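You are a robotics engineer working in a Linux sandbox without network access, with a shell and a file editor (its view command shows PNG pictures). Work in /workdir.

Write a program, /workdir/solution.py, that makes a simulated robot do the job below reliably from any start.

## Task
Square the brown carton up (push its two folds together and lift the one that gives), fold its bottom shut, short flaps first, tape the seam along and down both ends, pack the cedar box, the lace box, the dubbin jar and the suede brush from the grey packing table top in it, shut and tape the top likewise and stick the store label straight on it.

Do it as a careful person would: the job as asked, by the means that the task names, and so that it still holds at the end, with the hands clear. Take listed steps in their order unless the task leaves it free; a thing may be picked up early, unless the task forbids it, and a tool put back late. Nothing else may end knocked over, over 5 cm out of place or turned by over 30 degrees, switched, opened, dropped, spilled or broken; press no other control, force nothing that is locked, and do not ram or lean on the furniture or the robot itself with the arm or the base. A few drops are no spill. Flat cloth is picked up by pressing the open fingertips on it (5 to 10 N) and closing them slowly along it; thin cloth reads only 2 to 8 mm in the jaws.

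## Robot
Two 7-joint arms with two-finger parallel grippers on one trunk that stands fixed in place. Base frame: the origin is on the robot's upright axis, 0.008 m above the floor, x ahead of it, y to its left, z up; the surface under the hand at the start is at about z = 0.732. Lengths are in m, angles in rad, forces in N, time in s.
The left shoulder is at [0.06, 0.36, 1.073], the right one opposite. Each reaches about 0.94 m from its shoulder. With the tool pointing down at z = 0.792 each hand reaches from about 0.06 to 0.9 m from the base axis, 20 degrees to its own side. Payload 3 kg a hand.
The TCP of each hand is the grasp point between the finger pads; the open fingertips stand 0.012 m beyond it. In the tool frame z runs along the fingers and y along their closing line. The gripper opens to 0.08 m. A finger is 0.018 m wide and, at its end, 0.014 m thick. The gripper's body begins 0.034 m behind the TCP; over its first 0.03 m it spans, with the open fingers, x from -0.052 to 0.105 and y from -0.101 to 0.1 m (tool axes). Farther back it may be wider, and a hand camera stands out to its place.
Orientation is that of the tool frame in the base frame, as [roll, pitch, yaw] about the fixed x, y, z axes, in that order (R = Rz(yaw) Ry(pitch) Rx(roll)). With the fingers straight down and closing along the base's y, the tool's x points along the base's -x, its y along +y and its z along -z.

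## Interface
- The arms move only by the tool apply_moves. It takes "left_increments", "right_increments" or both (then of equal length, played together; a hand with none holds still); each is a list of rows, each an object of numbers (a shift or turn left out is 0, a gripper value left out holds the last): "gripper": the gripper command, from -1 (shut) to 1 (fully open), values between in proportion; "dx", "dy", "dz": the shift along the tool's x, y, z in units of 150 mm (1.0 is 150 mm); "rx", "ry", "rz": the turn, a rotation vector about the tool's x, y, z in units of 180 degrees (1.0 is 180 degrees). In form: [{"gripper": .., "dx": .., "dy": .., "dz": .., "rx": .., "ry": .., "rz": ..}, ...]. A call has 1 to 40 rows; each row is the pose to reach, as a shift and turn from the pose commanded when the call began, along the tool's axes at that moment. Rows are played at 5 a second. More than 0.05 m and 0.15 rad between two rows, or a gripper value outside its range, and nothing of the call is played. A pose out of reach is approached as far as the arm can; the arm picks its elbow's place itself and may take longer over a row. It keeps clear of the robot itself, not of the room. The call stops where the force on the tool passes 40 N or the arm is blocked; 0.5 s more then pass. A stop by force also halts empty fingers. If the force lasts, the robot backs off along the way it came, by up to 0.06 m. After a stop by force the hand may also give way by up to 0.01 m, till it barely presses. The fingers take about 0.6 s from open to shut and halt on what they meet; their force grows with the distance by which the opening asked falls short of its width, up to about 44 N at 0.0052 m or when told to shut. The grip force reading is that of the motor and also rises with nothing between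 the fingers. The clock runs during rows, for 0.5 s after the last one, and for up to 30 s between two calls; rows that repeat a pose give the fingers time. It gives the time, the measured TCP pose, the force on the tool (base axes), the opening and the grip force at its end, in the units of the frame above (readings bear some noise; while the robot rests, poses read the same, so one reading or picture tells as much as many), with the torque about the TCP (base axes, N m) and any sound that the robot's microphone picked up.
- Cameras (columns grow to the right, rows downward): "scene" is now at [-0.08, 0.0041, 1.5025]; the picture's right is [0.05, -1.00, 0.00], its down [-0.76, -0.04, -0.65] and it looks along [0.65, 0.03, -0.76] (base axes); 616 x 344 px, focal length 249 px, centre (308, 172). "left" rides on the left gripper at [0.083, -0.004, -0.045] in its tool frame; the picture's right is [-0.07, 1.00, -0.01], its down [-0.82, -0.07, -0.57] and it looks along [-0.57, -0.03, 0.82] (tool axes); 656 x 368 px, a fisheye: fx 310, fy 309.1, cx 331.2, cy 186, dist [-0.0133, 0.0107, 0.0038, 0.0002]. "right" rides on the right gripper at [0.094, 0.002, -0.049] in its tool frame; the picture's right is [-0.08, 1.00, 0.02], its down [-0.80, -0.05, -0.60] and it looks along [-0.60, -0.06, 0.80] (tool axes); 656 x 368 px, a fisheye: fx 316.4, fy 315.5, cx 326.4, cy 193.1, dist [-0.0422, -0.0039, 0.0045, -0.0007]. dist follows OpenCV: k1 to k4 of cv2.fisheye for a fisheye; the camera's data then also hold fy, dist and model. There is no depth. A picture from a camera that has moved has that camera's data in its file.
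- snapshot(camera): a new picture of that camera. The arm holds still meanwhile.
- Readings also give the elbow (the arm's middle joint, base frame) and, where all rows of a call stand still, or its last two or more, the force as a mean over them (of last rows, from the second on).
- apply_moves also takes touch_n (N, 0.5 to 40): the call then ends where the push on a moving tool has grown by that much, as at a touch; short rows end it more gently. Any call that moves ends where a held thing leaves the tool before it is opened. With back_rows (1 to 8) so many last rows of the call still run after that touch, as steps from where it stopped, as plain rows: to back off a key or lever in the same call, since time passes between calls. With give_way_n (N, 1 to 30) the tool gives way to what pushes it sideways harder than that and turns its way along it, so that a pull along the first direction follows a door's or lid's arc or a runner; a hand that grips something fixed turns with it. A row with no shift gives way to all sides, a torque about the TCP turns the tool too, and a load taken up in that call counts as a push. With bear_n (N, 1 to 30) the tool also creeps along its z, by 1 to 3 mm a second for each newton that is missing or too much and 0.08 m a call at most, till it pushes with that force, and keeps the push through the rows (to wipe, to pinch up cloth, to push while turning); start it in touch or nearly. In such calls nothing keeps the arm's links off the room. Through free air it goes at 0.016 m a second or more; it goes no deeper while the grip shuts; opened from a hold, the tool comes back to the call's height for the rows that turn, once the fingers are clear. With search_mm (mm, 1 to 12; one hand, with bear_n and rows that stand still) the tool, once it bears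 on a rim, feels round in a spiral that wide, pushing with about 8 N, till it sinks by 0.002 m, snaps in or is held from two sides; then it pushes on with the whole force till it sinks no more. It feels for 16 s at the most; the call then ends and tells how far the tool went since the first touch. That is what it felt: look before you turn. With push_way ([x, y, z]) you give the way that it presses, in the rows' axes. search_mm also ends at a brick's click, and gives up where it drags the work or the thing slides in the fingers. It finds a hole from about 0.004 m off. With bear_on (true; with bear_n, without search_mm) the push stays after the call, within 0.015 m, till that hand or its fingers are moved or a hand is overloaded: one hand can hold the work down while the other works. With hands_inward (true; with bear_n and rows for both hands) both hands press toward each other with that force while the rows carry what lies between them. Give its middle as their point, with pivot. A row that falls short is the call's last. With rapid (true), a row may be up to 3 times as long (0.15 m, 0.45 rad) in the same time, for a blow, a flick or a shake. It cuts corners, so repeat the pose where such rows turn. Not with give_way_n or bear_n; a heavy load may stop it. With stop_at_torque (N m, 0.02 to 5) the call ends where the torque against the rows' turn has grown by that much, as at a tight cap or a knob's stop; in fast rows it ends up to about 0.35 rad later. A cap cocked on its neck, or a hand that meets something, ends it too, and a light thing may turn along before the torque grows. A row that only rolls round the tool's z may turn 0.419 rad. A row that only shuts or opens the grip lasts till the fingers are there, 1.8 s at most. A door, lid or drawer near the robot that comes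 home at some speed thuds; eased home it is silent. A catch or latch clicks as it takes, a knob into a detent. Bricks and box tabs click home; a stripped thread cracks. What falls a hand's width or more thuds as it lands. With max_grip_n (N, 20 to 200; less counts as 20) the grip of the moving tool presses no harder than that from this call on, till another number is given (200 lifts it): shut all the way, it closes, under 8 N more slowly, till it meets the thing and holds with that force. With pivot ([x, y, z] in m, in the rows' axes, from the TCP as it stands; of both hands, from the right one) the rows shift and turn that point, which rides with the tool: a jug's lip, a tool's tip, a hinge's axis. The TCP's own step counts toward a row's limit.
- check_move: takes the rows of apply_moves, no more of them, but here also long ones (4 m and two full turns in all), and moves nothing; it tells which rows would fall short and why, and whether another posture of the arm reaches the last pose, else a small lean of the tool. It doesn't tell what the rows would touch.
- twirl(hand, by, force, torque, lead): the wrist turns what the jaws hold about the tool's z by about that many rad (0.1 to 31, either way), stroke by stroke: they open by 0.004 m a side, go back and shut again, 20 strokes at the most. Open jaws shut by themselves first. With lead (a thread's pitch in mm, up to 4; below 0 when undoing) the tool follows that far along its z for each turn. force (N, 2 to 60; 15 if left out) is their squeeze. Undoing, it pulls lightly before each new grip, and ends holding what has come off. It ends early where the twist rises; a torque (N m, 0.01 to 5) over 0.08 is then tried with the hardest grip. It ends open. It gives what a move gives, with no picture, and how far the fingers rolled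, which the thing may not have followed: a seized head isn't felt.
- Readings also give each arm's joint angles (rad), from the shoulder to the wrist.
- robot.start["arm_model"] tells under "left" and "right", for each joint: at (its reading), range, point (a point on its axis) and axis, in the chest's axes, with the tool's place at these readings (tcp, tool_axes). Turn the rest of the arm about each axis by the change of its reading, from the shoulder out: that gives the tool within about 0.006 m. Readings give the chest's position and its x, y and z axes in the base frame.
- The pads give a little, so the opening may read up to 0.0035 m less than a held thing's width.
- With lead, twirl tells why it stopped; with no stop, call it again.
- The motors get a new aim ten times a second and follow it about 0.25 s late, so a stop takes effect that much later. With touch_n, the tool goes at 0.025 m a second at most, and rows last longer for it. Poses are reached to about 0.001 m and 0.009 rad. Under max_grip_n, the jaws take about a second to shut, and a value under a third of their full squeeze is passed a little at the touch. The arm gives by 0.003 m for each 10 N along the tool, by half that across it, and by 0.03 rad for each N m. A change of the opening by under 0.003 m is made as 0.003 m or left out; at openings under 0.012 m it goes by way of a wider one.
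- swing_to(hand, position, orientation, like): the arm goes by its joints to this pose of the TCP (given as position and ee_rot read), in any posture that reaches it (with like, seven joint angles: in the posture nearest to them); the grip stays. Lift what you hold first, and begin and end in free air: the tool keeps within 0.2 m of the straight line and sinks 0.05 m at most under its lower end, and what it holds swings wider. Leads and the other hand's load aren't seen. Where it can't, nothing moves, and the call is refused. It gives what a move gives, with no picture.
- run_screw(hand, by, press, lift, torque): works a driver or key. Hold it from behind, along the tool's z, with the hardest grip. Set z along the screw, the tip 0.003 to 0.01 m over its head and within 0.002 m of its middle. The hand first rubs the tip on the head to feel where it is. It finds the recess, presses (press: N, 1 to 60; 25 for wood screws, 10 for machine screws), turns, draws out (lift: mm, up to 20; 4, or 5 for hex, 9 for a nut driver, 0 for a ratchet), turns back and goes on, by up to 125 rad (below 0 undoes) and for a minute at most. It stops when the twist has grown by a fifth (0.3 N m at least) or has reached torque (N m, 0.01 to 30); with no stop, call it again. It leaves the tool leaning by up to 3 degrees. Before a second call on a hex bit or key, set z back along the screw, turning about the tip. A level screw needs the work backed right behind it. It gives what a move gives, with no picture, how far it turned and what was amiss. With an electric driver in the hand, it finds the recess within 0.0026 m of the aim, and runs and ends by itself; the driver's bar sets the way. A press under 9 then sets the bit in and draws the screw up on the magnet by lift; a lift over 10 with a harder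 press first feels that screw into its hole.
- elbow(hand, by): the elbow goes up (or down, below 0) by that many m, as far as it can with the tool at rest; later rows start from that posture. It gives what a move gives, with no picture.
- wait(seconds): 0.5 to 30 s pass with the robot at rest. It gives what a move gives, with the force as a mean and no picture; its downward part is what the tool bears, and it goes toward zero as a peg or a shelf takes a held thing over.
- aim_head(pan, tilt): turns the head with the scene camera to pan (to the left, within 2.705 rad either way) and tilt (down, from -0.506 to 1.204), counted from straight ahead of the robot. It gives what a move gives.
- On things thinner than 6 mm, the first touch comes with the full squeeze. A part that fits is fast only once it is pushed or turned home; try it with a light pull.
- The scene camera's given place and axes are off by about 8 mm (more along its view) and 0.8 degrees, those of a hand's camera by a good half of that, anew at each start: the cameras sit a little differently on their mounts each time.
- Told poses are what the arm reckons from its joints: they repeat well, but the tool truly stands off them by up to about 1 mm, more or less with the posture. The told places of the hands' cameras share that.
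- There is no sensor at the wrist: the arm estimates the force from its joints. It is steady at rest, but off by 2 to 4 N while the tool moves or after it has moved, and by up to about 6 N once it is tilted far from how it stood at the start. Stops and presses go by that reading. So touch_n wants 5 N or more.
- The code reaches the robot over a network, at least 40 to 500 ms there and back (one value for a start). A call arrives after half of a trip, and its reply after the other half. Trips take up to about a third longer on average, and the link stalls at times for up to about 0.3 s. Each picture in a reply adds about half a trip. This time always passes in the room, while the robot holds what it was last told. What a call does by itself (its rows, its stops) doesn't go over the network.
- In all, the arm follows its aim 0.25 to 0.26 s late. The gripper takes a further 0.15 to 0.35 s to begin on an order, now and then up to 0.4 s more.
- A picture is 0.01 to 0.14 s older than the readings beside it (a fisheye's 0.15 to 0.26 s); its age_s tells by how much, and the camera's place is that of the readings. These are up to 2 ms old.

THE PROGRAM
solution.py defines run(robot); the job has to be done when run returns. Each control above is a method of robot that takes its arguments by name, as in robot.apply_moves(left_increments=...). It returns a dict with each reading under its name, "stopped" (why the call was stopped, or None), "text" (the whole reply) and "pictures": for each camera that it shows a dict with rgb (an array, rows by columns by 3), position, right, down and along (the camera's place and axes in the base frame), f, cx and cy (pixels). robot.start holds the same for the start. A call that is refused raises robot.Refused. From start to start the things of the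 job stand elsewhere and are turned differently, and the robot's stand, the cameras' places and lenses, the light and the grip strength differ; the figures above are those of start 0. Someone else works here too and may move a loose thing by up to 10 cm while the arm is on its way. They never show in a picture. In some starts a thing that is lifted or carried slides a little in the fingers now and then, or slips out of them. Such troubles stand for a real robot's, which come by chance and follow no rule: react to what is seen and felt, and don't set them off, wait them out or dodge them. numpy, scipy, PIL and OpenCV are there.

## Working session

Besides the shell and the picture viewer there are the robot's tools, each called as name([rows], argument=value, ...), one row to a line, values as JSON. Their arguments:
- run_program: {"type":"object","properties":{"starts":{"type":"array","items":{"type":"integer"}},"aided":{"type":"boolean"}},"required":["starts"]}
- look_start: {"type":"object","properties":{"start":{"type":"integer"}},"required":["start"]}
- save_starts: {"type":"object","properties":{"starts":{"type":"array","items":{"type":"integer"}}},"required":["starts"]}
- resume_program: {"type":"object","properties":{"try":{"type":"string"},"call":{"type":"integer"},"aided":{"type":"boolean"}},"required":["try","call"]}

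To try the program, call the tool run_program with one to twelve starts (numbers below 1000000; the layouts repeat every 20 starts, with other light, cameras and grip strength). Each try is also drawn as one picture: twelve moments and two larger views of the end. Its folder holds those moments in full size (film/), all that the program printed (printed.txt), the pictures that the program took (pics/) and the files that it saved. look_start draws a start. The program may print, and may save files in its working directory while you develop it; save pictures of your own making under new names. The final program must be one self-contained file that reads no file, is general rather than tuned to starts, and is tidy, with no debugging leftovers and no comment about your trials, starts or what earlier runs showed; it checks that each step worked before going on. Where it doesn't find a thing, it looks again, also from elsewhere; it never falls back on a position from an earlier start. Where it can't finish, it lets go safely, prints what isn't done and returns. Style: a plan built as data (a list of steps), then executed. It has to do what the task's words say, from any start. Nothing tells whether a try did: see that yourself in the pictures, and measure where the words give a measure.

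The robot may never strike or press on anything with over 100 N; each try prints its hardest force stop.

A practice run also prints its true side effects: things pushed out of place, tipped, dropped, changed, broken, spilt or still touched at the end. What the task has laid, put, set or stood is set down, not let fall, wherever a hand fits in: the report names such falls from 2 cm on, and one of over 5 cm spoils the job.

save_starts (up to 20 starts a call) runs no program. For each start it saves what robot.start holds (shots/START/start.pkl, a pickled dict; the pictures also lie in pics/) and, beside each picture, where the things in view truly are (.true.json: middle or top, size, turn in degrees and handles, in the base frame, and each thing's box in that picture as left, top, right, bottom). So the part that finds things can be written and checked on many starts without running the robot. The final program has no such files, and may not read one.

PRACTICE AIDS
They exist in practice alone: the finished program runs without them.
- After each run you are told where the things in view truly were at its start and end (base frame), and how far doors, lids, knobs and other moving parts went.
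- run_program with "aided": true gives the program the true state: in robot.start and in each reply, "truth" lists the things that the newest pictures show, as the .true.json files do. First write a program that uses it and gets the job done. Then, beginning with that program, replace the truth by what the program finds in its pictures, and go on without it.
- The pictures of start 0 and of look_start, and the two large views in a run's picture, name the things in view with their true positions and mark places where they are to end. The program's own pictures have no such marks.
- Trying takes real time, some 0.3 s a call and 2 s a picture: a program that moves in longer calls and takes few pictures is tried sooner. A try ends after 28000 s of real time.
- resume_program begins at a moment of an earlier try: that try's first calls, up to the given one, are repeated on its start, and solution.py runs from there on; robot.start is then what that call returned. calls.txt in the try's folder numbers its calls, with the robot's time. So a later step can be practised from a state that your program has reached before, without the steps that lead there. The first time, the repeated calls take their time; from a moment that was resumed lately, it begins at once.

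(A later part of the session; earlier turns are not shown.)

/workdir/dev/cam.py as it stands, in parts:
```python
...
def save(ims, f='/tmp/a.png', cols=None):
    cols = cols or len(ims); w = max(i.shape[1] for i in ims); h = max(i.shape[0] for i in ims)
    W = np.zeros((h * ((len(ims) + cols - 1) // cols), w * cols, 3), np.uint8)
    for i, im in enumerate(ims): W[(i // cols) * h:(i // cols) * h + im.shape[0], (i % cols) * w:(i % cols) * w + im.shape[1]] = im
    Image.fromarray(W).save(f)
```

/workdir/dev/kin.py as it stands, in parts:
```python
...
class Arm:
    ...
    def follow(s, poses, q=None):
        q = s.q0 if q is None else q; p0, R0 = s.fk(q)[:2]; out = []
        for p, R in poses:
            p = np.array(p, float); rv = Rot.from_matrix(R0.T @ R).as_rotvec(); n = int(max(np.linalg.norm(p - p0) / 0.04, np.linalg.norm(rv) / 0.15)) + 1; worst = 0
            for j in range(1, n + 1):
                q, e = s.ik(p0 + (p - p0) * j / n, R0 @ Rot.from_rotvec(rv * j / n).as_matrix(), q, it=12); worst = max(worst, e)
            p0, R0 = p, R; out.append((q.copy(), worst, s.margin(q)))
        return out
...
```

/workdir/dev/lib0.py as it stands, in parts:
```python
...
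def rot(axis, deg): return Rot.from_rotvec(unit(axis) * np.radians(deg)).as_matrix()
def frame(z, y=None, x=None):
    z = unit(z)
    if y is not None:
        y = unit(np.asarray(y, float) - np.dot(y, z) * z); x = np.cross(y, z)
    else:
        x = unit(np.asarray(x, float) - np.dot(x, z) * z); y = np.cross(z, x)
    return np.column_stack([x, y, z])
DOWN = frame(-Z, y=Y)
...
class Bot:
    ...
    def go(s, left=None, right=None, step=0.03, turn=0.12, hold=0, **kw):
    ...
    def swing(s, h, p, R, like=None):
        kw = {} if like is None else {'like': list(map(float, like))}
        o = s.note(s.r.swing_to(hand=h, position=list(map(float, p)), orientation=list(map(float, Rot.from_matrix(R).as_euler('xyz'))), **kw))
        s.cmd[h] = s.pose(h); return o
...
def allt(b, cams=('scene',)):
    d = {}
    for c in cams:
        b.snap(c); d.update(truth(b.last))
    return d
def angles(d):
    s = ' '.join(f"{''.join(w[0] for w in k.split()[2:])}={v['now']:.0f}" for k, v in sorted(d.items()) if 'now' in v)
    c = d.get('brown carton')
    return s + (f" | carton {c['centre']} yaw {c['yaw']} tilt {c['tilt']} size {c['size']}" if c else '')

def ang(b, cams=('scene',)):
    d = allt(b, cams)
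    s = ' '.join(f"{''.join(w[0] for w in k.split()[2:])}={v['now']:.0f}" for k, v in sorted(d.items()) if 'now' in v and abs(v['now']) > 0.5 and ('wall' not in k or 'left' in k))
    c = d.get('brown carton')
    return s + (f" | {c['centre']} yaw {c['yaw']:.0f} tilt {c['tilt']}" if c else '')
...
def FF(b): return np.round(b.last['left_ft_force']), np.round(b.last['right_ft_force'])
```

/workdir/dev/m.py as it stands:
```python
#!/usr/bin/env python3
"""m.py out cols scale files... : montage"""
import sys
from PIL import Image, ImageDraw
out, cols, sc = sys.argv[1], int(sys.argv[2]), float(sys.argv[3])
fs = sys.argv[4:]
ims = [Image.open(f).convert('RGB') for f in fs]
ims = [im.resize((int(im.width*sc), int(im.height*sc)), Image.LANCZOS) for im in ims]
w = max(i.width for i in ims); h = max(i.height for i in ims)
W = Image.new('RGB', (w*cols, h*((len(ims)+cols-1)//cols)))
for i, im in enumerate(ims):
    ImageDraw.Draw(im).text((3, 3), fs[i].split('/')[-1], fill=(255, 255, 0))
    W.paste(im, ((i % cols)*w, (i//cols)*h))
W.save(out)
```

View /tmp/a.png

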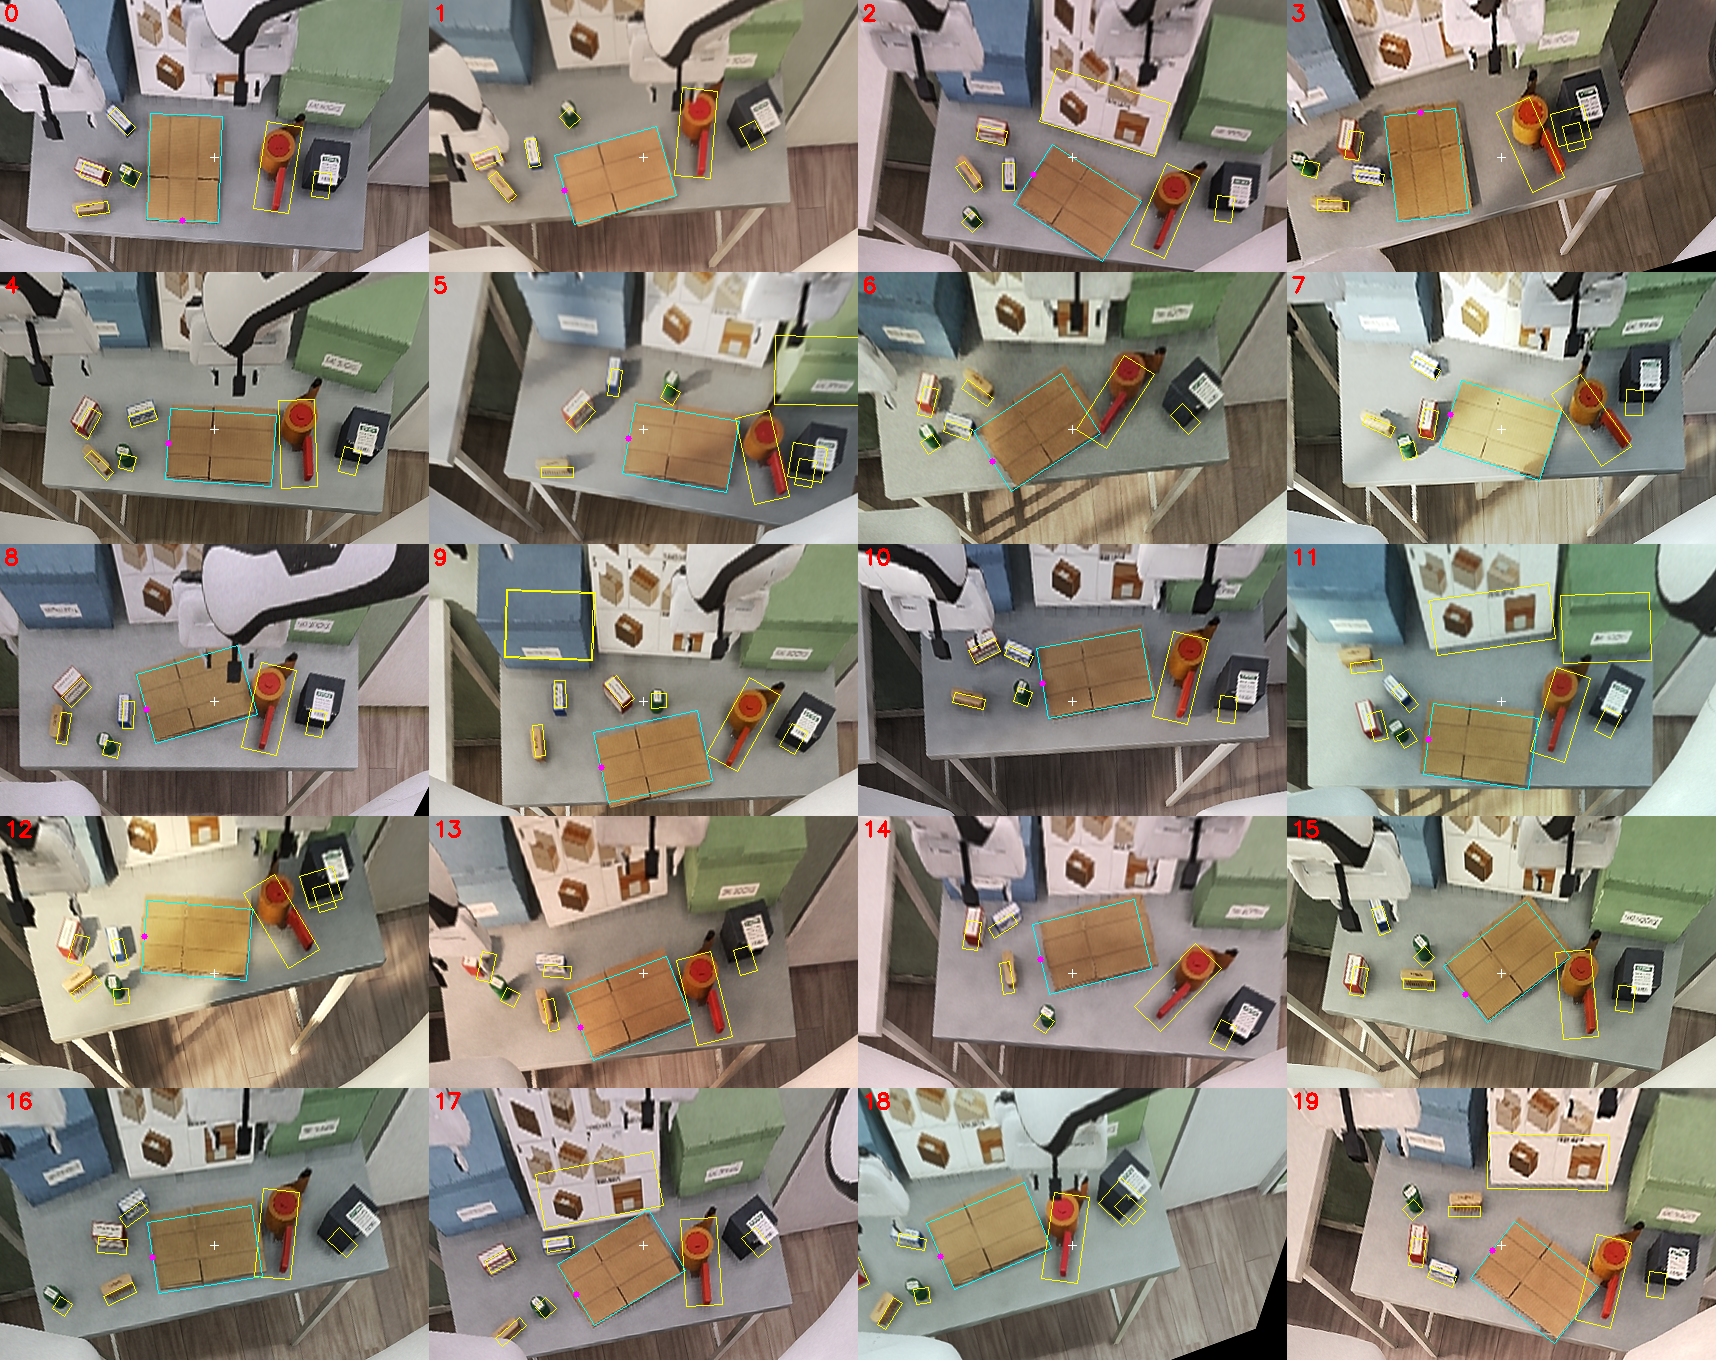

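```bash
cd /workdir/dev; cat > flip.py <<'E'
def flip_pose(piv, e, th, sq, T=45, side=1):
    s = np.cross(Z, e); Q = rot(s, th); t = np.radians(T * (1 - th / 90)); n = -side * s
    R = frame(n * np.cos(t) - Z * np.sin(t), x=-(Z * np.cos(t) + n * np.sin(t))); k = 1 if t > 0 else -1
    p = -n * (0.0785 - sq) + k * 0.009 * Z - R @ [-0.009 * k, 0, 0.012]
    return (piv + Q @ p, Q @ R, 0.08)
E
cat > /tmp/k.py <<'E'
import sys; sys.path.insert(0,'/workdir/dev')
from kin import *
exec(open('/workdir/dev/flip.py').read())
for c in ([.62,0],[.45,0],[.72,0.05],[.55,.2],[.55,-.12]):
  for h,side in (('left',1),('right',-1)):
    a=Arm(h); W=[flip_pose(np.array([*c,z]),X,th,0,side=side)[:2] for th,z in [(0,.95),(0,.846),(0,.915)]+[(t,.915) for t in range(15,181,15)]+[(180,.81)]]
    o=a.follow(W); print(c,h,'err %.3f'%max(x[1] for x in o),'margin %.2f'%min(x[2] for x in o),o[1][0].round(2),o[8][0].round(2),o[-1][0].round(2))
E
python /tmp/k.py; tail -2 ../runs/028_start14/calls.txt
```

```text
[0.62, 0] left err 0.000 margin 0.87 [ 0.27  0.51  0.05  2.01  1.22  0.77 -2.25] [ 0.    0.64  0.13  1.98  1.62  1.45 -1.04] [0.18 0.6  0.15 1.98 1.21 0.71 0.84]
[0.62, 0] right err 0.000 margin 0.87 [ 0.23  0.52  0.09  2.01  1.2   0.76 -2.24] [-0.03  0.64  0.16  1.98  1.61  1.43 -1.05] [0.16 0.6  0.18 1.99 1.2  0.7  0.85]
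[0.45, 0] left err 0.000 margin 0.35 [ 0.75  0.2  -0.29  2.51  1.58  0.73 -2.51] [ 0.5   0.35 -0.32  2.52  1.79  1.62 -1.27] [ 0.61  0.31 -0.15  2.48  1.66  0.72  0.53]
[0.45, 0] right err 0.000 margin 0.35 [ 0.79  0.21 -0.33  2.51  1.59  0.74 -2.5 ] [ 0.53  0.36 -0.35  2.52  1.79  1.63 -1.27] [ 0.65  0.31 -0.18  2.48  1.66  0.73  0.53]
[0.72, 0.05] left err 0.000 margin 0.79 [ 0.07  0.72  0.13  1.67  0.97  0.88 -2.1 ] [-0.17  0.86  0.25  1.59  1.44  1.43 -0.86] [0.12 0.79 0.07 1.64 1.03 0.88 0.98]
[0.72, 0.05] right err 0.000 margin 0.72 [ 0.07  0.81  0.33  1.59  0.84  0.72 -1.93] [-0.16  0.94  0.47  1.54  1.42  1.21 -0.85] [0.19 0.86 0.19 1.54 0.98 0.75 1.12]
[0.55, 0.2] left err 0.000 margin 0.61 [ 0.27  0.34 -0.35  2.3   1.15  1.03 -2.53] [ 0.05  0.57 -0.36  2.15  1.41  1.85 -1.16] [ 0.3   0.44 -0.38  2.27  1.23  1.03  0.53]
[0.55, 0.2] right err 0.000 margin 0.63 [ 0.26  0.66  0.51  1.92  1.16  0.35 -2.02] [-0.08  0.78  0.69  1.95  1.77  0.96 -1.2 ] [0.17 0.78 0.62 1.89 1.1  0.26 1.08]
[0.55, -0.12] left err 0.000 margin 0.74 [ 0.46  0.49  0.14  2.06  1.4   0.59 -2.23] [ 0.14  0.58  0.26  2.1   1.84  1.29 -1.15] [0.2  0.62 0.43 2.03 1.33 0.44 0.87]
[0.55, -0.12] right err 0.000 margin 0.59 [ 0.44  0.34 -0.34  2.31  1.28  0.95 -2.48] [ 0.19  0.53 -0.33  2.21  1.55  1.76 -1.16] [ 0.39  0.43 -0.28  2.28  1.34  0.93  0.59]
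141 253.8 s swing_to
142 253.8 s snapshot
```

```bash
cd /workdir/dev; cat > e17.py <<'E'
def run(robot):
    b = Bot(robot); zt = 0.737
    G = rot(Z, -44); R = G @ DOWN; p = np.array([0.55, -0.37, 0.766]) + G @ [-0.048, -0.017, 0.004]
    b.go(right=[(p + 0.2 * Z, R, 0), (p + 0.02 * Z, R, 0)]); b.go(right=[(p, R, 0)], step=0.002, hold=2); print(*FF(b)); b.go(right=[(p, R, 0.06)], hold=3); b.go(right=[(p + 0.2 * Z, R, 0.08)])
    b.swing('left', [0.55, 0.3, 1.05], DOWN)
    d = allt(b); print(d['red tape gun'])
    e = rot(Z, 1) @ X; s = np.cross(Z, e); piv = np.array([0.6285, -0.004, 0.846])
    def mv(*aa, **k):
        b.go(left=[flip_pose(piv + z * Z, e, th, sq, side=1) for z, th, sq in aa], right=[flip_pose(piv + z * Z, e, th, sq, side=-1) for z, th, sq in aa], **k)
    mv((0.15, 0, -0.04), (0.03, 0, -0.02), (0, 0, -0.008)); mv((0, 0, 0.002), step=0.002, hold=2); print(*FF(b), ang(b))
    mv((0.07, 0, 0.002), step=0.015, hold=1); print(*FF(b), ang(b))
    for t0 in (0, 45, 90, 135):
        mv(*[(0.07, t, 0.002) for t in range(t0 + 15, t0 + 46, 15)], turn=0.1, hold=1); print(*FF(b), ang(b))
    z = zt + 0.07 - 0.846
    mv((z + 0.012, 180, 0.002), step=0.015); mv((z, 180, 0.002), step=0.002, hold=2); print(*FF(b), ang(b))
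    mv((z, 180, -0.02), step=0.01); mv((z + 0.18, 180, -0.06)); d = allt(b, ('scene', 'left', 'right')); print(angles(d))
E
cat lib0.py flip.py e17.py > ../solution.py
```

```text
(no output)
```

resume_program(try="028_start14", call=142, aided=true)

```text
start 14: the program ran to its end; ended at 297 s after 27 calls; force stops 0; side effects: none; picture: runs/029_start14/film.png
truly, at the start (base frame, m): brown carton middle [0.674, 0.004, 0.739], turned -76.0 degrees; cedar box middle [0.731, 0.35, 0.755], turned 171.0 degrees; brown carton inside top [0.631, -0.007, 0.815], turned -76.0 degrees; lace box middle [0.765, 0.243, 0.75], turned 123.0 degrees; dubbin jar middle [0.424, 0.099, 0.759], turned -125.0 degrees; suede brush middle [0.583, 0.23, 0.753], turned -171.0 degrees; store label middle [0.383, -0.528, 0.812], turned -118.0 degrees; brown carton back bottom flap middle [0.624, -0.163, 0.748], turned to 0.0 degrees (shut 90.0, open 0.0); red tape gun middle [0.55, -0.37, 0.766], turned -44.0 degrees; brown carton back wall middle [0.71, -0.142, 0.748], turned to 178.0 degrees (shut 90.0, open 0.0); brown carton left bottom flap middle [0.583, 0.017, 0.745], turned to 0.0 degrees (shut 90.0, open 0.0); brown carton left wall middle [0.666, 0.038, 0.745], turned to 2.0 degrees (shut 90.0, open 0.0); brown carton front bottom flap middle [0.588, -0.018, 0.739], turned to 0.0 degrees (shut 90.0, open 0.0); brown carton left top flap middle [0.748, 0.058, 0.745], turned to 0.0 degrees (shut 90.0, open 0.0); brown carton back top flap middle [0.797, -0.12, 0.748], turned to 0.0 degrees (shut 90.0, open 0.0); brown carton front top flap middle [0.76, 0.025, 0.739], turned to 0.0 degrees (shut 90.0, open 0.0)
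truly, at the end (base frame, m): brown carton middle [0.57, -0.081, 0.863], turned 1.0 degrees; cedar box middle [0.731, 0.35, 0.755], turned 171.0 degrees; brown carton inside top [0.569, -0.005, 0.908], turned 1.0 degrees; lace box middle [0.765, 0.243, 0.75], turned 123.0 degrees; dubbin jar middle [0.424, 0.099, 0.759], turned -125.0 degrees; suede brush middle [0.583, 0.229, 0.753], turned -171.0 degrees; store label middle [0.383, -0.528, 0.812], turned -118.0 degrees; brown carton back bottom flap middle [0.575, 0.034, 0.914], turned to 90.2 degrees (shut 90.0, open 0.0); brown carton front bottom flap middle [0.57, -0.043, 0.914], turned to 90.2 degrees (shut 90.0, open 0.0); brown carton back wall middle [0.574, 0.072, 0.863], turned to 92.4 degrees (shut 90.0, open 0.0); brown carton right bottom flap middle [0.646, -0.002, 0.91], turned to 89.9 degrees (shut 90.0, open 0.0); brown carton right wall middle [0.684, -0.003, 0.863], turned to 87.6 degrees (shut 90.0, open 0.0); brown carton left bottom flap middle [0.498, -0.007, 0.91], turned to 89.9 degrees (shut 90.0, open 0.0); brown carton back top flap middle [0.574, 0.072, 0.775], turned to -0.0 degrees (shut 90.0, open 0.0); brown carton front top flap middle [0.57, -0.081, 0.775], turned to 0.5 degrees (shut 90.0, open 0.0); brown carton left wall middle [0.46, -0.006, 0.863], turned to 87.6 degrees (shut 90.0, open 0.0)
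truly, parts that move: brown carton back bottom flap turns from 90 (shut) to 0 (open) degrees: 0 at the start, 0 to 90.4 on the way, 90.2 at the end; brown carton back wall turns from 90 (shut) to 0 (open) degrees: 178 at the start, 92.4 to 178 on the way, 92.4 at the end; brown carton left bottom flap turns from 90 (shut) to 0 (open) degrees: 0 at the start, 0 to 90.1 on the way, 89.9 at the end; brown carton left wall turns from 90 (shut) to 0 (open) degrees: 2 at the start, 2 to 87.6 on the way, 87.6 at the end; brown carton front bottom flap turns from 90 (shut) to 0 (open) degrees: 0 at the start, 0 to 90.3 on the way, 90.2 at the end; brown carton left top flap turns from 90 (shut) to 0 (open) degrees: 0 at the start, 0 to 0 on the way, 0 at the end; brown carton back top flap turns from 90 (shut) to 0 (open) degrees: 0 at the start, 0 to 0.2 on the way, -0 at the end; brown carton front top flap turns from 90 (shut) to 0 (open) degrees: 0 at the start, 0 to 4.6 on the way, 0.5 at the end
[-0. -2. -0.] [-2.  1. -5.]
{'name': 'red tape gun', 'centre': [0.551, -0.37, 0.766], 'size': [0.307, 0.125, 0.058], 'yaw': -44.0, 'tilt': 0, 'foot_top_z': [0.737, 0.795], 'handles': [[0.472, -0.317, 0.766]]}
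[-1.  5. -1.] [ 0. -2.  3.] bbf=90 fbf=90 ftf=1 lbf=90 lw=88 | [0.627, -0.08, 0.863] yaw 1 tilt 90
[-2.  1. -2.] [-0.  0.  2.] bbf=90 fbf=90 ftf=1 lbf=90 lw=88 | [0.627, -0.081, 0.863] yaw 1 tilt 90
[-1.  5. -0.] [ 1. -3.  3.] bbf=90 fbf=90 ftf=1 lbf=90 lw=88 | [0.627, -0.081, 0.863] yaw 1 tilt 90
[-2.  4.  1.] [ 0. -6.  4.] bbf=90 fbf=90 lbf=90 lw=88 | [0.607, -0.081, 0.863] yaw 1 tilt 90
[-1.  4. -1.] [ 1. -4.  2.] bbf=90 fbf=90 lbf=90 lw=88 | [0.575, -0.082, 0.885] yaw 0 tilt 90
[ 0.  3. -0.] [ 1. -3.  1.] bbf=90 fbf=90 lbf=90 lw=88 | [0.566, -0.082, 0.876] yaw 1 tilt 90
[-1.  5. -0.] [ 2. -6.  3.] bbf=90 fbf=90 lbf=90 lw=88 | [0.57, -0.082, 0.863] yaw 1 tilt 90
bbf=90 btf=-0 bw=92 fbf=90 ftf=0 lbf=90 ltf=0 lw=88 rbf=90 rtf=-0 rw=88 | carton [0.57, -0.081, 0.863] yaw 1.0 tilt 90 size [0.22, 0.101, 0.004]
```

```bash
cd /workdir/dev; sed -n '143,156p' ../runs/029_start14/calls.txt; cat > e18.py <<'E'
def run(robot):
    b = Bot(robot); zt = 0.737
    e = rot(Z, 1) @ X; s = np.cross(Z, e); piv = np.array([0.6285, -0.004, 0.846])
    def mv(*aa, **k):
        b.go(left=[flip_pose(piv + z * Z, e, th, sq, side=1) for z, th, sq in aa], right=[flip_pose(piv + z * Z, e, th, sq, side=-1) for z, th, sq in aa], **k)
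    mv((0.15, 0, -0.04), (0.03, 0, -0.02), (0, 0, -0.008), (0, 0, -0.003), hold=2); print(*FF(b))
    for q in (0.001, 0.002, 0.003, 0.004, 0.005, 0.006):
        mv((0, 0, q), step=0.002, hold=2); f = (np.array(b.last['left_ft_force']) - b.last['right_ft_force']) @ s / 2; print(q, *FF(b), round(f, 1))
        if f > 9: break
    mv((0.07, 0, q), step=0.015, hold=1); print(*FF(b), ang(b))
    for t0 in (0, 45, 90, 135):
        mv(*[(0.07, t, q) for t in range(t0 + 15, t0 + 46, 15)], turn=0.1, hold=1); print(*FF(b), ang(b))
    z = zt + 0.07 - 0.846
    mv((z + 0.012, 180, q), step=0.015); print(ang(b)); mv((z, 180, q), step=0.002, hold=2); print(*FF(b), ang(b))
    mv((z, 180, -0.02), step=0.01); mv((z + 0.18, 180, -0.06)); d = allt(b, ('scene', 'left', 'right')); print(angles(d))
E
cat lib0.py flip.py e18.py > ../solution.py
```

```text
143 258.4 s apply_moves
144 261.4 s apply_moves
145 263.2 s apply_moves
146 265.1 s apply_moves
147 267.3 s swing_to
148 267.4 s snapshot
149 274.3 s apply_moves
150 276.3 s apply_moves
151 276.4 s snapshot
152 278.2 s apply_moves
153 278.2 s snapshot
154 280.8 s apply_moves
155 280.9 s snapshot
156 283.5 s apply_moves
```

resume_program(try="029_start14", call=147, aided=true)

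```text
start 14: the program crashed; ended at 286 s after 10 calls; force stops 1, the hardest at 40 N; side effects: kit carton is still touched; kit carton back is still touched; picture: runs/030_start14/film.png
truly, at the start (base frame, m): brown carton middle [0.674, 0.004, 0.739], turned -76.0 degrees; cedar box middle [0.731, 0.35, 0.755], turned 171.0 degrees; brown carton inside top [0.631, -0.007, 0.815], turned -76.0 degrees; lace box middle [0.765, 0.243, 0.75], turned 123.0 degrees; dubbin jar middle [0.424, 0.099, 0.759], turned -125.0 degrees; suede brush middle [0.583, 0.23, 0.753], turned -171.0 degrees; store label middle [0.383, -0.528, 0.812], turned -118.0 degrees; brown carton back bottom flap middle [0.624, -0.163, 0.748], turned to 0.0 degrees (shut 90.0, open 0.0); red tape gun middle [0.55, -0.37, 0.766], turned -44.0 degrees; brown carton back wall middle [0.71, -0.142, 0.748], turned to 178.0 degrees (shut 90.0, open 0.0); brown carton left bottom flap middle [0.583, 0.017, 0.745], turned to 0.0 degrees (shut 90.0, open 0.0); brown carton left wall middle [0.666, 0.038, 0.745], turned to 2.0 degrees (shut 90.0, open 0.0); brown carton front bottom flap middle [0.588, -0.018, 0.739], turned to 0.0 degrees (shut 90.0, open 0.0); brown carton left top flap middle [0.748, 0.058, 0.745], turned to 0.0 degrees (shut 90.0, open 0.0); brown carton back top flap middle [0.797, -0.12, 0.748], turned to 0.0 degrees (shut 90.0, open 0.0); brown carton front top flap middle [0.76, 0.025, 0.739], turned to 0.0 degrees (shut 90.0, open 0.0)
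truly, at the end (base frame, m): brown carton middle [0.627, -0.079, 0.863], turned 0.0 degrees; cedar box middle [0.731, 0.35, 0.755], turned 171.0 degrees; brown carton inside top [0.626, -0.003, 0.908], turned 0.0 degrees; lace box middle [0.765, 0.243, 0.75], turned 123.0 degrees; dubbin jar middle [0.424, 0.099, 0.759], turned -125.0 degrees; suede brush middle [0.583, 0.229, 0.753], turned -171.0 degrees; store label middle [0.383, -0.528, 0.812], turned -118.0 degrees; brown carton back bottom flap middle [0.632, 0.036, 0.914], turned to 90.3 degrees (shut 90.0, open 0.0); brown carton front bottom flap middle [0.627, -0.041, 0.914], turned to 90.3 degrees (shut 90.0, open 0.0); brown carton back wall middle [0.632, 0.074, 0.863], turned to 92.4 degrees (shut 90.0, open 0.0); brown carton left bottom flap middle [0.556, -0.005, 0.91], turned to 90.0 degrees (shut 90.0, open 0.0); brown carton front top flap middle [0.627, -0.079, 0.775], turned to 0.9 degrees (shut 90.0, open 0.0); brown carton back top flap middle [0.632, 0.074, 0.775], turned to 0.2 degrees (shut 90.0, open 0.0); brown carton left wall middle [0.518, -0.003, 0.863], turned to 87.6 degrees (shut 90.0, open 0.0); brown carton right top flap middle [0.741, -0.002, 0.778], turned to 0.0 degrees (shut 90.0, open 0.0); brown carton left top flap middle [0.518, -0.003, 0.778], turned to -0.0 degrees (shut 90.0, open 0.0)
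truly, parts that move: brown carton back bottom flap turns from 90 (shut) to 0 (open) degrees: 0 at the start, 0 to 90.3 on the way, 90.3 at the end; brown carton back wall turns from 90 (shut) to 0 (open) degrees: 178 at the start, 92.4 to 178 on the way, 92.4 at the end; brown carton left bottom flap turns from 90 (shut) to 0 (open) degrees: 0 at the start, 0 to 90 on the way, 90 at the end; brown carton left wall turns from 90 (shut) to 0 (open) degrees: 2 at the start, 2 to 87.6 on the way, 87.6 at the end; brown carton front bottom flap turns from 90 (shut) to 0 (open) degrees: 0 at the start, 0 to 90.3 on the way, 90.3 at the end; brown carton left top flap turns from 90 (shut) to 0 (open) degrees: 0 at the start, 0 to 0 on the way, -0 at the end; brown carton back top flap turns from 90 (shut) to 0 (open) degrees: 0 at the start, 0 to 0.2 on the way, 0.2 at the end; brown carton front top flap turns from 90 (shut) to 0 (open) degrees: 0 at the start, 0 to 1.4 on the way, 0.9 at the end
[ 0. -0. -0.] [-0. -0.  1.]
0.001 [-1.  3. -0.] [-0. -1.  3.] 2.3
0.002 [-1.  5. -0.] [ 0. -3.  3.] 4.0
0.003 [-2.  7. -1.] [ 0. -6.  2.] 6.2
0.004 [-2.  7. -1.] [ 0. -6.  2.] 6.4
0.005 [-2.  9. -1.] [ 0. -7.  1.] 8.0
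0.006 [-2. 11. -1.] [ 0. -9.  1.] 9.6
[1. 0. 0.] [ 0. -0.  1.] bbf=90 fbf=90 ftf=1 lbf=90 lw=88 | [0.628, -0.081, 0.863] yaw 1 tilt 90
  !! left stopped stopped in row 8 (left hand): the force on the tool passed its limit at 40 N (the readings err [0.0046 0.0072 0.0098] 0.335 
  !! right stopped stopped in row 8 (left hand): the force on the tool passed its limit at 40 N (the readings err [ 0.0025 -0.006   0.0052] 0.33 
Traceback (most recent call last):
  File "solution.py", line 128, in run
    mv(*[(0.07, t, q) for t in range(t0 + 15, t0 + 46, 15)], turn=0.1, hold=1); print(*FF(b), ang(b))
    ~~^^^^^^^^^^^^^^^^^^^^^^^^^^^^^^^^^^^^^^^^^^^^^^^^^^^^^^^^^^^^^^^^^^^^^^^^
  File "solution.py", line 121, in mv
    b.go(left=[flip_pose(piv + z * Z, e, th, sq, side=1) for z, th, sq in aa], right=[flip_pose(piv + z * Z, e, th, sq, side=-1) for z, th, sq in aa], **k)
    ~~~~^^^^^^^^^^^^^^^^^^^^^^^^^^^^^^^^^^^^^^^^^^^^^^^^^^^^^^^^^^^^^^^^^^^^^^^^^^^^^^^^^^^^^^^^^^^^^^^^^^^^^^^^^^^^^^^^^^^^^^^^^^^^^^^^^^^^^^^^^^^^^^^^^^^
  File "solution.py", line 63, in go
    if o['stopped'] and 'touch_n' not in kw and s.strict: raise Stop()
                                                          ^^^^^^^^^^^^
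<run_path>.Stop
```

```bash
cd /workdir; ls runs/030_start14/film; tail -12 runs/030_start14/calls.txt; python - <<'E'
from PIL import Image; import glob
fs=sorted(glob.glob('runs/030_start14/film/*.png'))[-8:]
ims=[Image.open(f) for f in fs]; print(ims[0].size)
W=Image.new('RGB',(4*440,2*400))
for i,im in enumerate(ims):
    s=im.width/616; W.paste(im.crop((int(230*s),int(80*s),int(340*s),int(180*s))).resize((440,400),Image.LANCZOS),(i%4*440,i//4*400))
W.save('/tmp/a.png')
E
```

```text
00_254s.png
01_254s.png
02_267s.png
03_267s.png
04_267s.png
05_282s.png
06_282s.png
07_284s.png
08_284s.png
09_284s.png
10_286s.png
11_286s.png
146 265.1 s apply_moves
147 267.3 s swing_to
148 274.8 s apply_moves
149 276.2 s apply_moves
150 277.4 s apply_moves
151 278.6 s apply_moves
152 279.8 s apply_moves
153 280.9 s apply_moves
154 282.1 s apply_moves
155 283.9 s apply_moves
156 283.9 s snapshot
157 286.0 s apply_moves
(640, 400)
```

View /tmp/a.png

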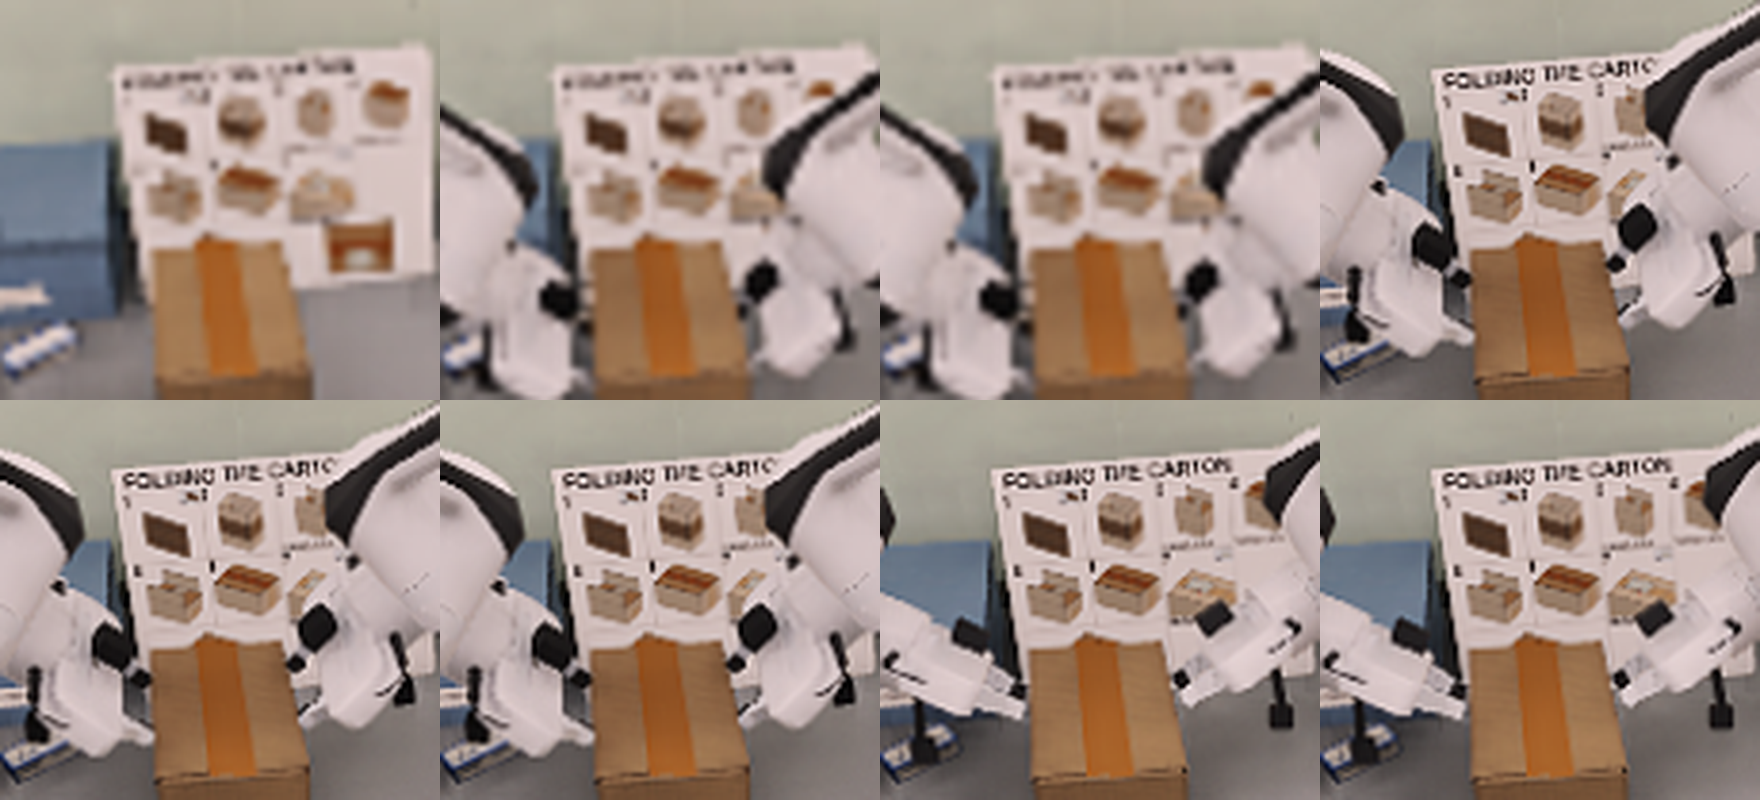

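```bash
cd /workdir/dev; cat > e18.py <<'E'
def run(robot):
    b = Bot(robot); zt = 0.737
    e = rot(Z, 1) @ X; s = np.cross(Z, e); piv = np.array([0.6285, -0.004, 0.846])
    def mv(*aa, **k):
        b.go(left=[flip_pose(piv + z * Z, e, th, sq, T, side=1) for z, th, sq in aa], right=[flip_pose(piv + z * Z, e, th, sq, T, side=-1) for z, th, sq in aa], **k)
    T = 45; mv((0.15, 0, -0.04), (0.03, 0, -0.02))
    for T in (45, 33):
        mv((0.0, 0, -0.008), (0, 0, 0), step=0.008); mv((0, 0, 0.006), step=0.002, hold=2); print(T, *FF(b), ang(b, ('left',)))
        for z in (0.005, 0.015, 0.03):
            mv((z, 0, 0.006), step=0.005, hold=1); print(z, *FF(b), ang(b))
        b.go(left=[b.cmd['left']], hold=10); print('wait', *FF(b), ang(b))
        mv((0, 0, 0.006), step=0.004); print(*FF(b), ang(b)); mv((0, 0, -0.01), step=0.004)
E
cat lib0.py flip.py e18.py > ../solution.py
```

```text
(no output)
```

resume_program(try="029_start14", call=147, aided=true)

```text
start 14: the program ran to its end; ended at 301 s after 29 calls; force stops 0; side effects: none; picture: runs/031_start14/film.png
truly, at the start (base frame, m): brown carton middle [0.674, 0.004, 0.739], turned -76.0 degrees; cedar box middle [0.731, 0.35, 0.755], turned 171.0 degrees; brown carton inside top [0.631, -0.007, 0.815], turned -76.0 degrees; lace box middle [0.765, 0.243, 0.75], turned 123.0 degrees; dubbin jar middle [0.424, 0.099, 0.759], turned -125.0 degrees; suede brush middle [0.583, 0.23, 0.753], turned -171.0 degrees; store label middle [0.383, -0.528, 0.812], turned -118.0 degrees; brown carton back bottom flap middle [0.624, -0.163, 0.748], turned to 0.0 degrees (shut 90.0, open 0.0); red tape gun middle [0.55, -0.37, 0.766], turned -44.0 degrees; brown carton back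 wall middle [0.71, -0.142, 0.748], turned to 178.0 degrees (shut 90.0, open 0.0); brown carton left bottom flap middle [0.583, 0.017, 0.745], turned to 0.0 degrees (shut 90.0, open 0.0); brown carton left wall middle [0.666, 0.038, 0.745], turned to 2.0 degrees (shut 90.0, open 0.0); brown carton front bottom flap middle [0.588, -0.018, 0.739], turned to 0.0 degrees (shut 90.0, open 0.0); brown carton left top flap middle [0.748, 0.058, 0.745], turned to 0.0 degrees (shut 90.0, open 0.0); brown carton back top flap middle [0.797, -0.12, 0.748], turned to 0.0 degrees (shut 90.0, open 0.0); brown carton front top flap middle [0.76, 0.025, 0.739], turned to 0.0 degrees (shut 90.0, open 0.0)
truly, at the end (base frame, m): brown carton middle [0.627, -0.081, 0.863], turned 1.0 degrees; cedar box middle [0.731, 0.35, 0.755], turned 171.0 degrees; brown carton inside top [0.626, -0.004, 0.908], turned 1.0 degrees; dubbin jar middle [0.424, 0.099, 0.759], turned -125.0 degrees; suede brush middle [0.583, 0.229, 0.753], turned -171.0 degrees; store label middle [0.383, -0.528, 0.812], turned -118.0 degrees; brown carton back wall middle [0.631, 0.073, 0.863], turned to 92.4 degrees (shut 90.0, open 0.0); brown carton front top flap middle [0.627, -0.08, 0.775], turned to 1.1 degrees (shut 90.0, open 0.0); brown carton back top flap middle [0.631, 0.072, 0.775], turned to 0.2 degrees (shut 90.0, open 0.0); brown carton front bottom flap middle [0.627, -0.043, 0.914], turned to 90.2 degrees (shut 90.0, open 0.0); brown carton back bottom flap middle [0.632, 0.034, 0.914], turned to 90.2 degrees (shut 90.0, open 0.0); brown carton left bottom flap middle [0.555, -0.007, 0.91], turned to 89.9 degrees (shut 90.0, open 0.0); brown carton left wall middle [0.517, -0.006, 0.863], turned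 to 87.6 degrees (shut 90.0, open 0.0); brown carton right wall middle [0.741, -0.002, 0.863], turned to 87.6 degrees (shut 90.0, open 0.0); brown carton left top flap middle [0.517, -0.006, 0.778], turned to -0.0 degrees (shut 90.0, open 0.0); brown carton right top flap middle [0.741, -0.003, 0.778], turned to 0.0 degrees (shut 90.0, open 0.0)
truly, parts that move: brown carton back bottom flap turns from 90 (shut) to 0 (open) degrees: 0 at the start, 0 to 90.3 on the way, 90.2 at the end; brown carton back wall turns from 90 (shut) to 0 (open) degrees: 178 at the start, 92.4 to 178 on the way, 92.4 at the end; brown carton left bottom flap turns from 90 (shut) to 0 (open) degrees: 0 at the start, 0 to 90 on the way, 89.9 at the end; brown carton left wall turns from 90 (shut) to 0 (open) degrees: 2 at the start, 2 to 87.6 on the way, 87.6 at the end; brown carton front bottom flap turns from 90 (shut) to 0 (open) degrees: 0 at the start, 0 to 90.3 on the way, 90.2 at the end; brown carton left top flap turns from 90 (shut) to 0 (open) degrees: 0 at the start, 0 to 0 on the way, -0 at the end; brown carton back top flap turns from 90 (shut) to 0 (open) degrees: 0 at the start, 0 to 0.2 on the way, 0.2 at the end; brown carton front top flap turns from 90 (shut) to 0 (open) degrees: 0 at the start, 0 to 1.4 on the way, 1.1 at the end
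45 [-2. 11.  1.] [ 1. -9.  2.] bbf=90 fbf=90 ftf=1 lbf=90 lw=88 | [0.628, -0.081, 0.863] yaw 1 tilt 90
0.005 [-1. 10. -2.] [-1. -9.  2.] bbf=90 fbf=90 ftf=1 lbf=90 lw=88 | [0.627, -0.081, 0.863] yaw 1 tilt 90
0.015 [-3. 11.  0.] [  1. -10.   1.] bbf=90 fbf=90 ftf=1 lbf=90 lw=88 | [0.628, -0.081, 0.863] yaw 1 tilt 90
0.03 [-1.  8. -2.] [ 1. -9.  0.] bbf=90 fbf=90 ftf=1 lbf=90 lw=88 | [0.627, -0.081, 0.863] yaw 1 tilt 90
wait [-1.  8. -1.] [ 1. -9.  0.] bbf=90 fbf=90 ftf=1 lbf=90 lw=88 | [0.627, -0.081, 0.863] yaw 1 tilt 90
[-0. 10.  0.] [  1. -10.   2.] bbf=90 fbf=90 ftf=1 lbf=90 lw=88 | [0.627, -0.081, 0.863] yaw 1 tilt 90
33 [-2. 10. -1.] [ 2. -8.  3.] bbf=90 fbf=90 ftf=1 lbf=90 lw=88 | [0.627, -0.08, 0.863] yaw 1 tilt 90
0.005 [-1.  9. -2.] [ 1. -8.  1.] bbf=90 fbf=90 ftf=1 lbf=90 lw=88 | [0.627, -0.081, 0.863] yaw 1 tilt 90
0.015 [-1.  9. -2.] [  2. -10.   3.] bbf=90 fbf=90 ftf=1 lbf=90 lw=88 | [0.627, -0.081, 0.863] yaw 1 tilt 90
0.03 [-2. 11. -0.] [ 1. -9.  2.] bbf=90 fbf=90 ftf=1 lbf=90 lw=88 | [0.627, -0.081, 0.863] yaw 1 tilt 90
wait [-2. 11. -0.] [ 1. -9.  2.] bbf=90 fbf=90 ftf=1 lbf=90 lw=88 | [0.627, -0.081, 0.863] yaw 1 tilt 90
[-2. 11. -1.] [  1. -10.   3.] bbf=90 fbf=90 ftf=1 lbf=90 lw=88 | [0.627, -0.081, 0.863] yaw 1 tilt 90
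```

```bash
cd /workdir; ls runs/031_start14/pics | grep left.png; python dev/m.py /tmp/a.png 2 1.3 $(ls runs/031_start14/pics/*left.png | tail -2)
```

```text
193_left.png
207_left.png
```

View /tmp/a.png

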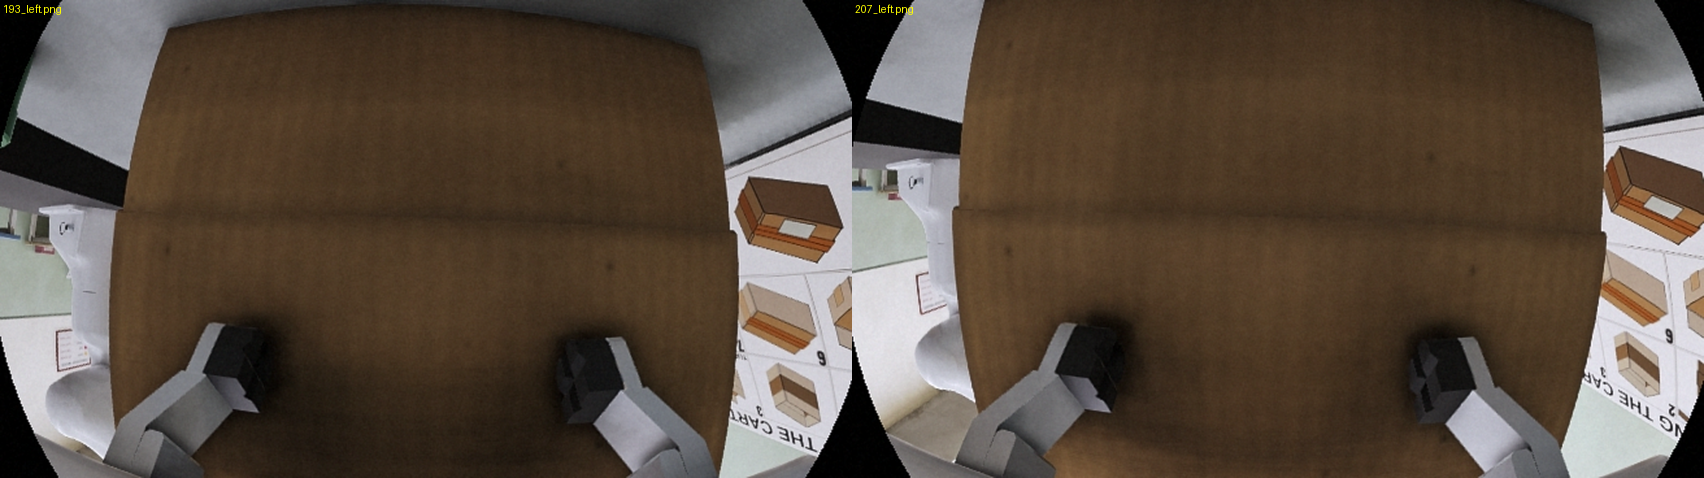

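```bash
cd /workdir/dev; cat > e18.py <<'E'
def run(robot):
    b = Bot(robot); zt = 0.737
    e = rot(Z, 1) @ X; s = np.cross(Z, e); piv = np.array([0.6285, -0.004, 0.866])
    def mv(*aa, **k):
        b.go(left=[(*flip_pose(piv + z * Z, e, th, sq, T, side=1)[:2], g) for z, th, sq in aa], right=[(*flip_pose(piv + z * Z, e, th, sq, T, side=-1)[:2], g) for z, th, sq in aa], **k)
    T = 45; g = 0.08; mv((0.15, 0, -0.04), (0.03, 0, -0.02))
    for T, g, q in ((33, 0.08, 0.014), (33, 0, 0.006), (10, 0.08, 0.006), (10, 0, 0.006), (0.1, 0.08, 0.006)):
        mv((0.01, 0, -0.012), (0.01, 0, -0.008), hold=2); mv((0.01, 0, 0), step=0.004); mv((0.01, 0, q), step=0.002, hold=2); print(T, g, *FF(b))
        mv((0.03, 0, q), step=0.01); print('   up', *FF(b), ang(b), b.last.get('sound'))
        b.go(left=[b.cmd['left']], hold=8); print('   wait', *FF(b), ang(b))
        mv((0.01, 0, q), step=0.004); mv((0.01, 0, -0.012), step=0.004)
E
cat lib0.py flip.py e18.py > ../solution.py
```

```text
(no output)
```

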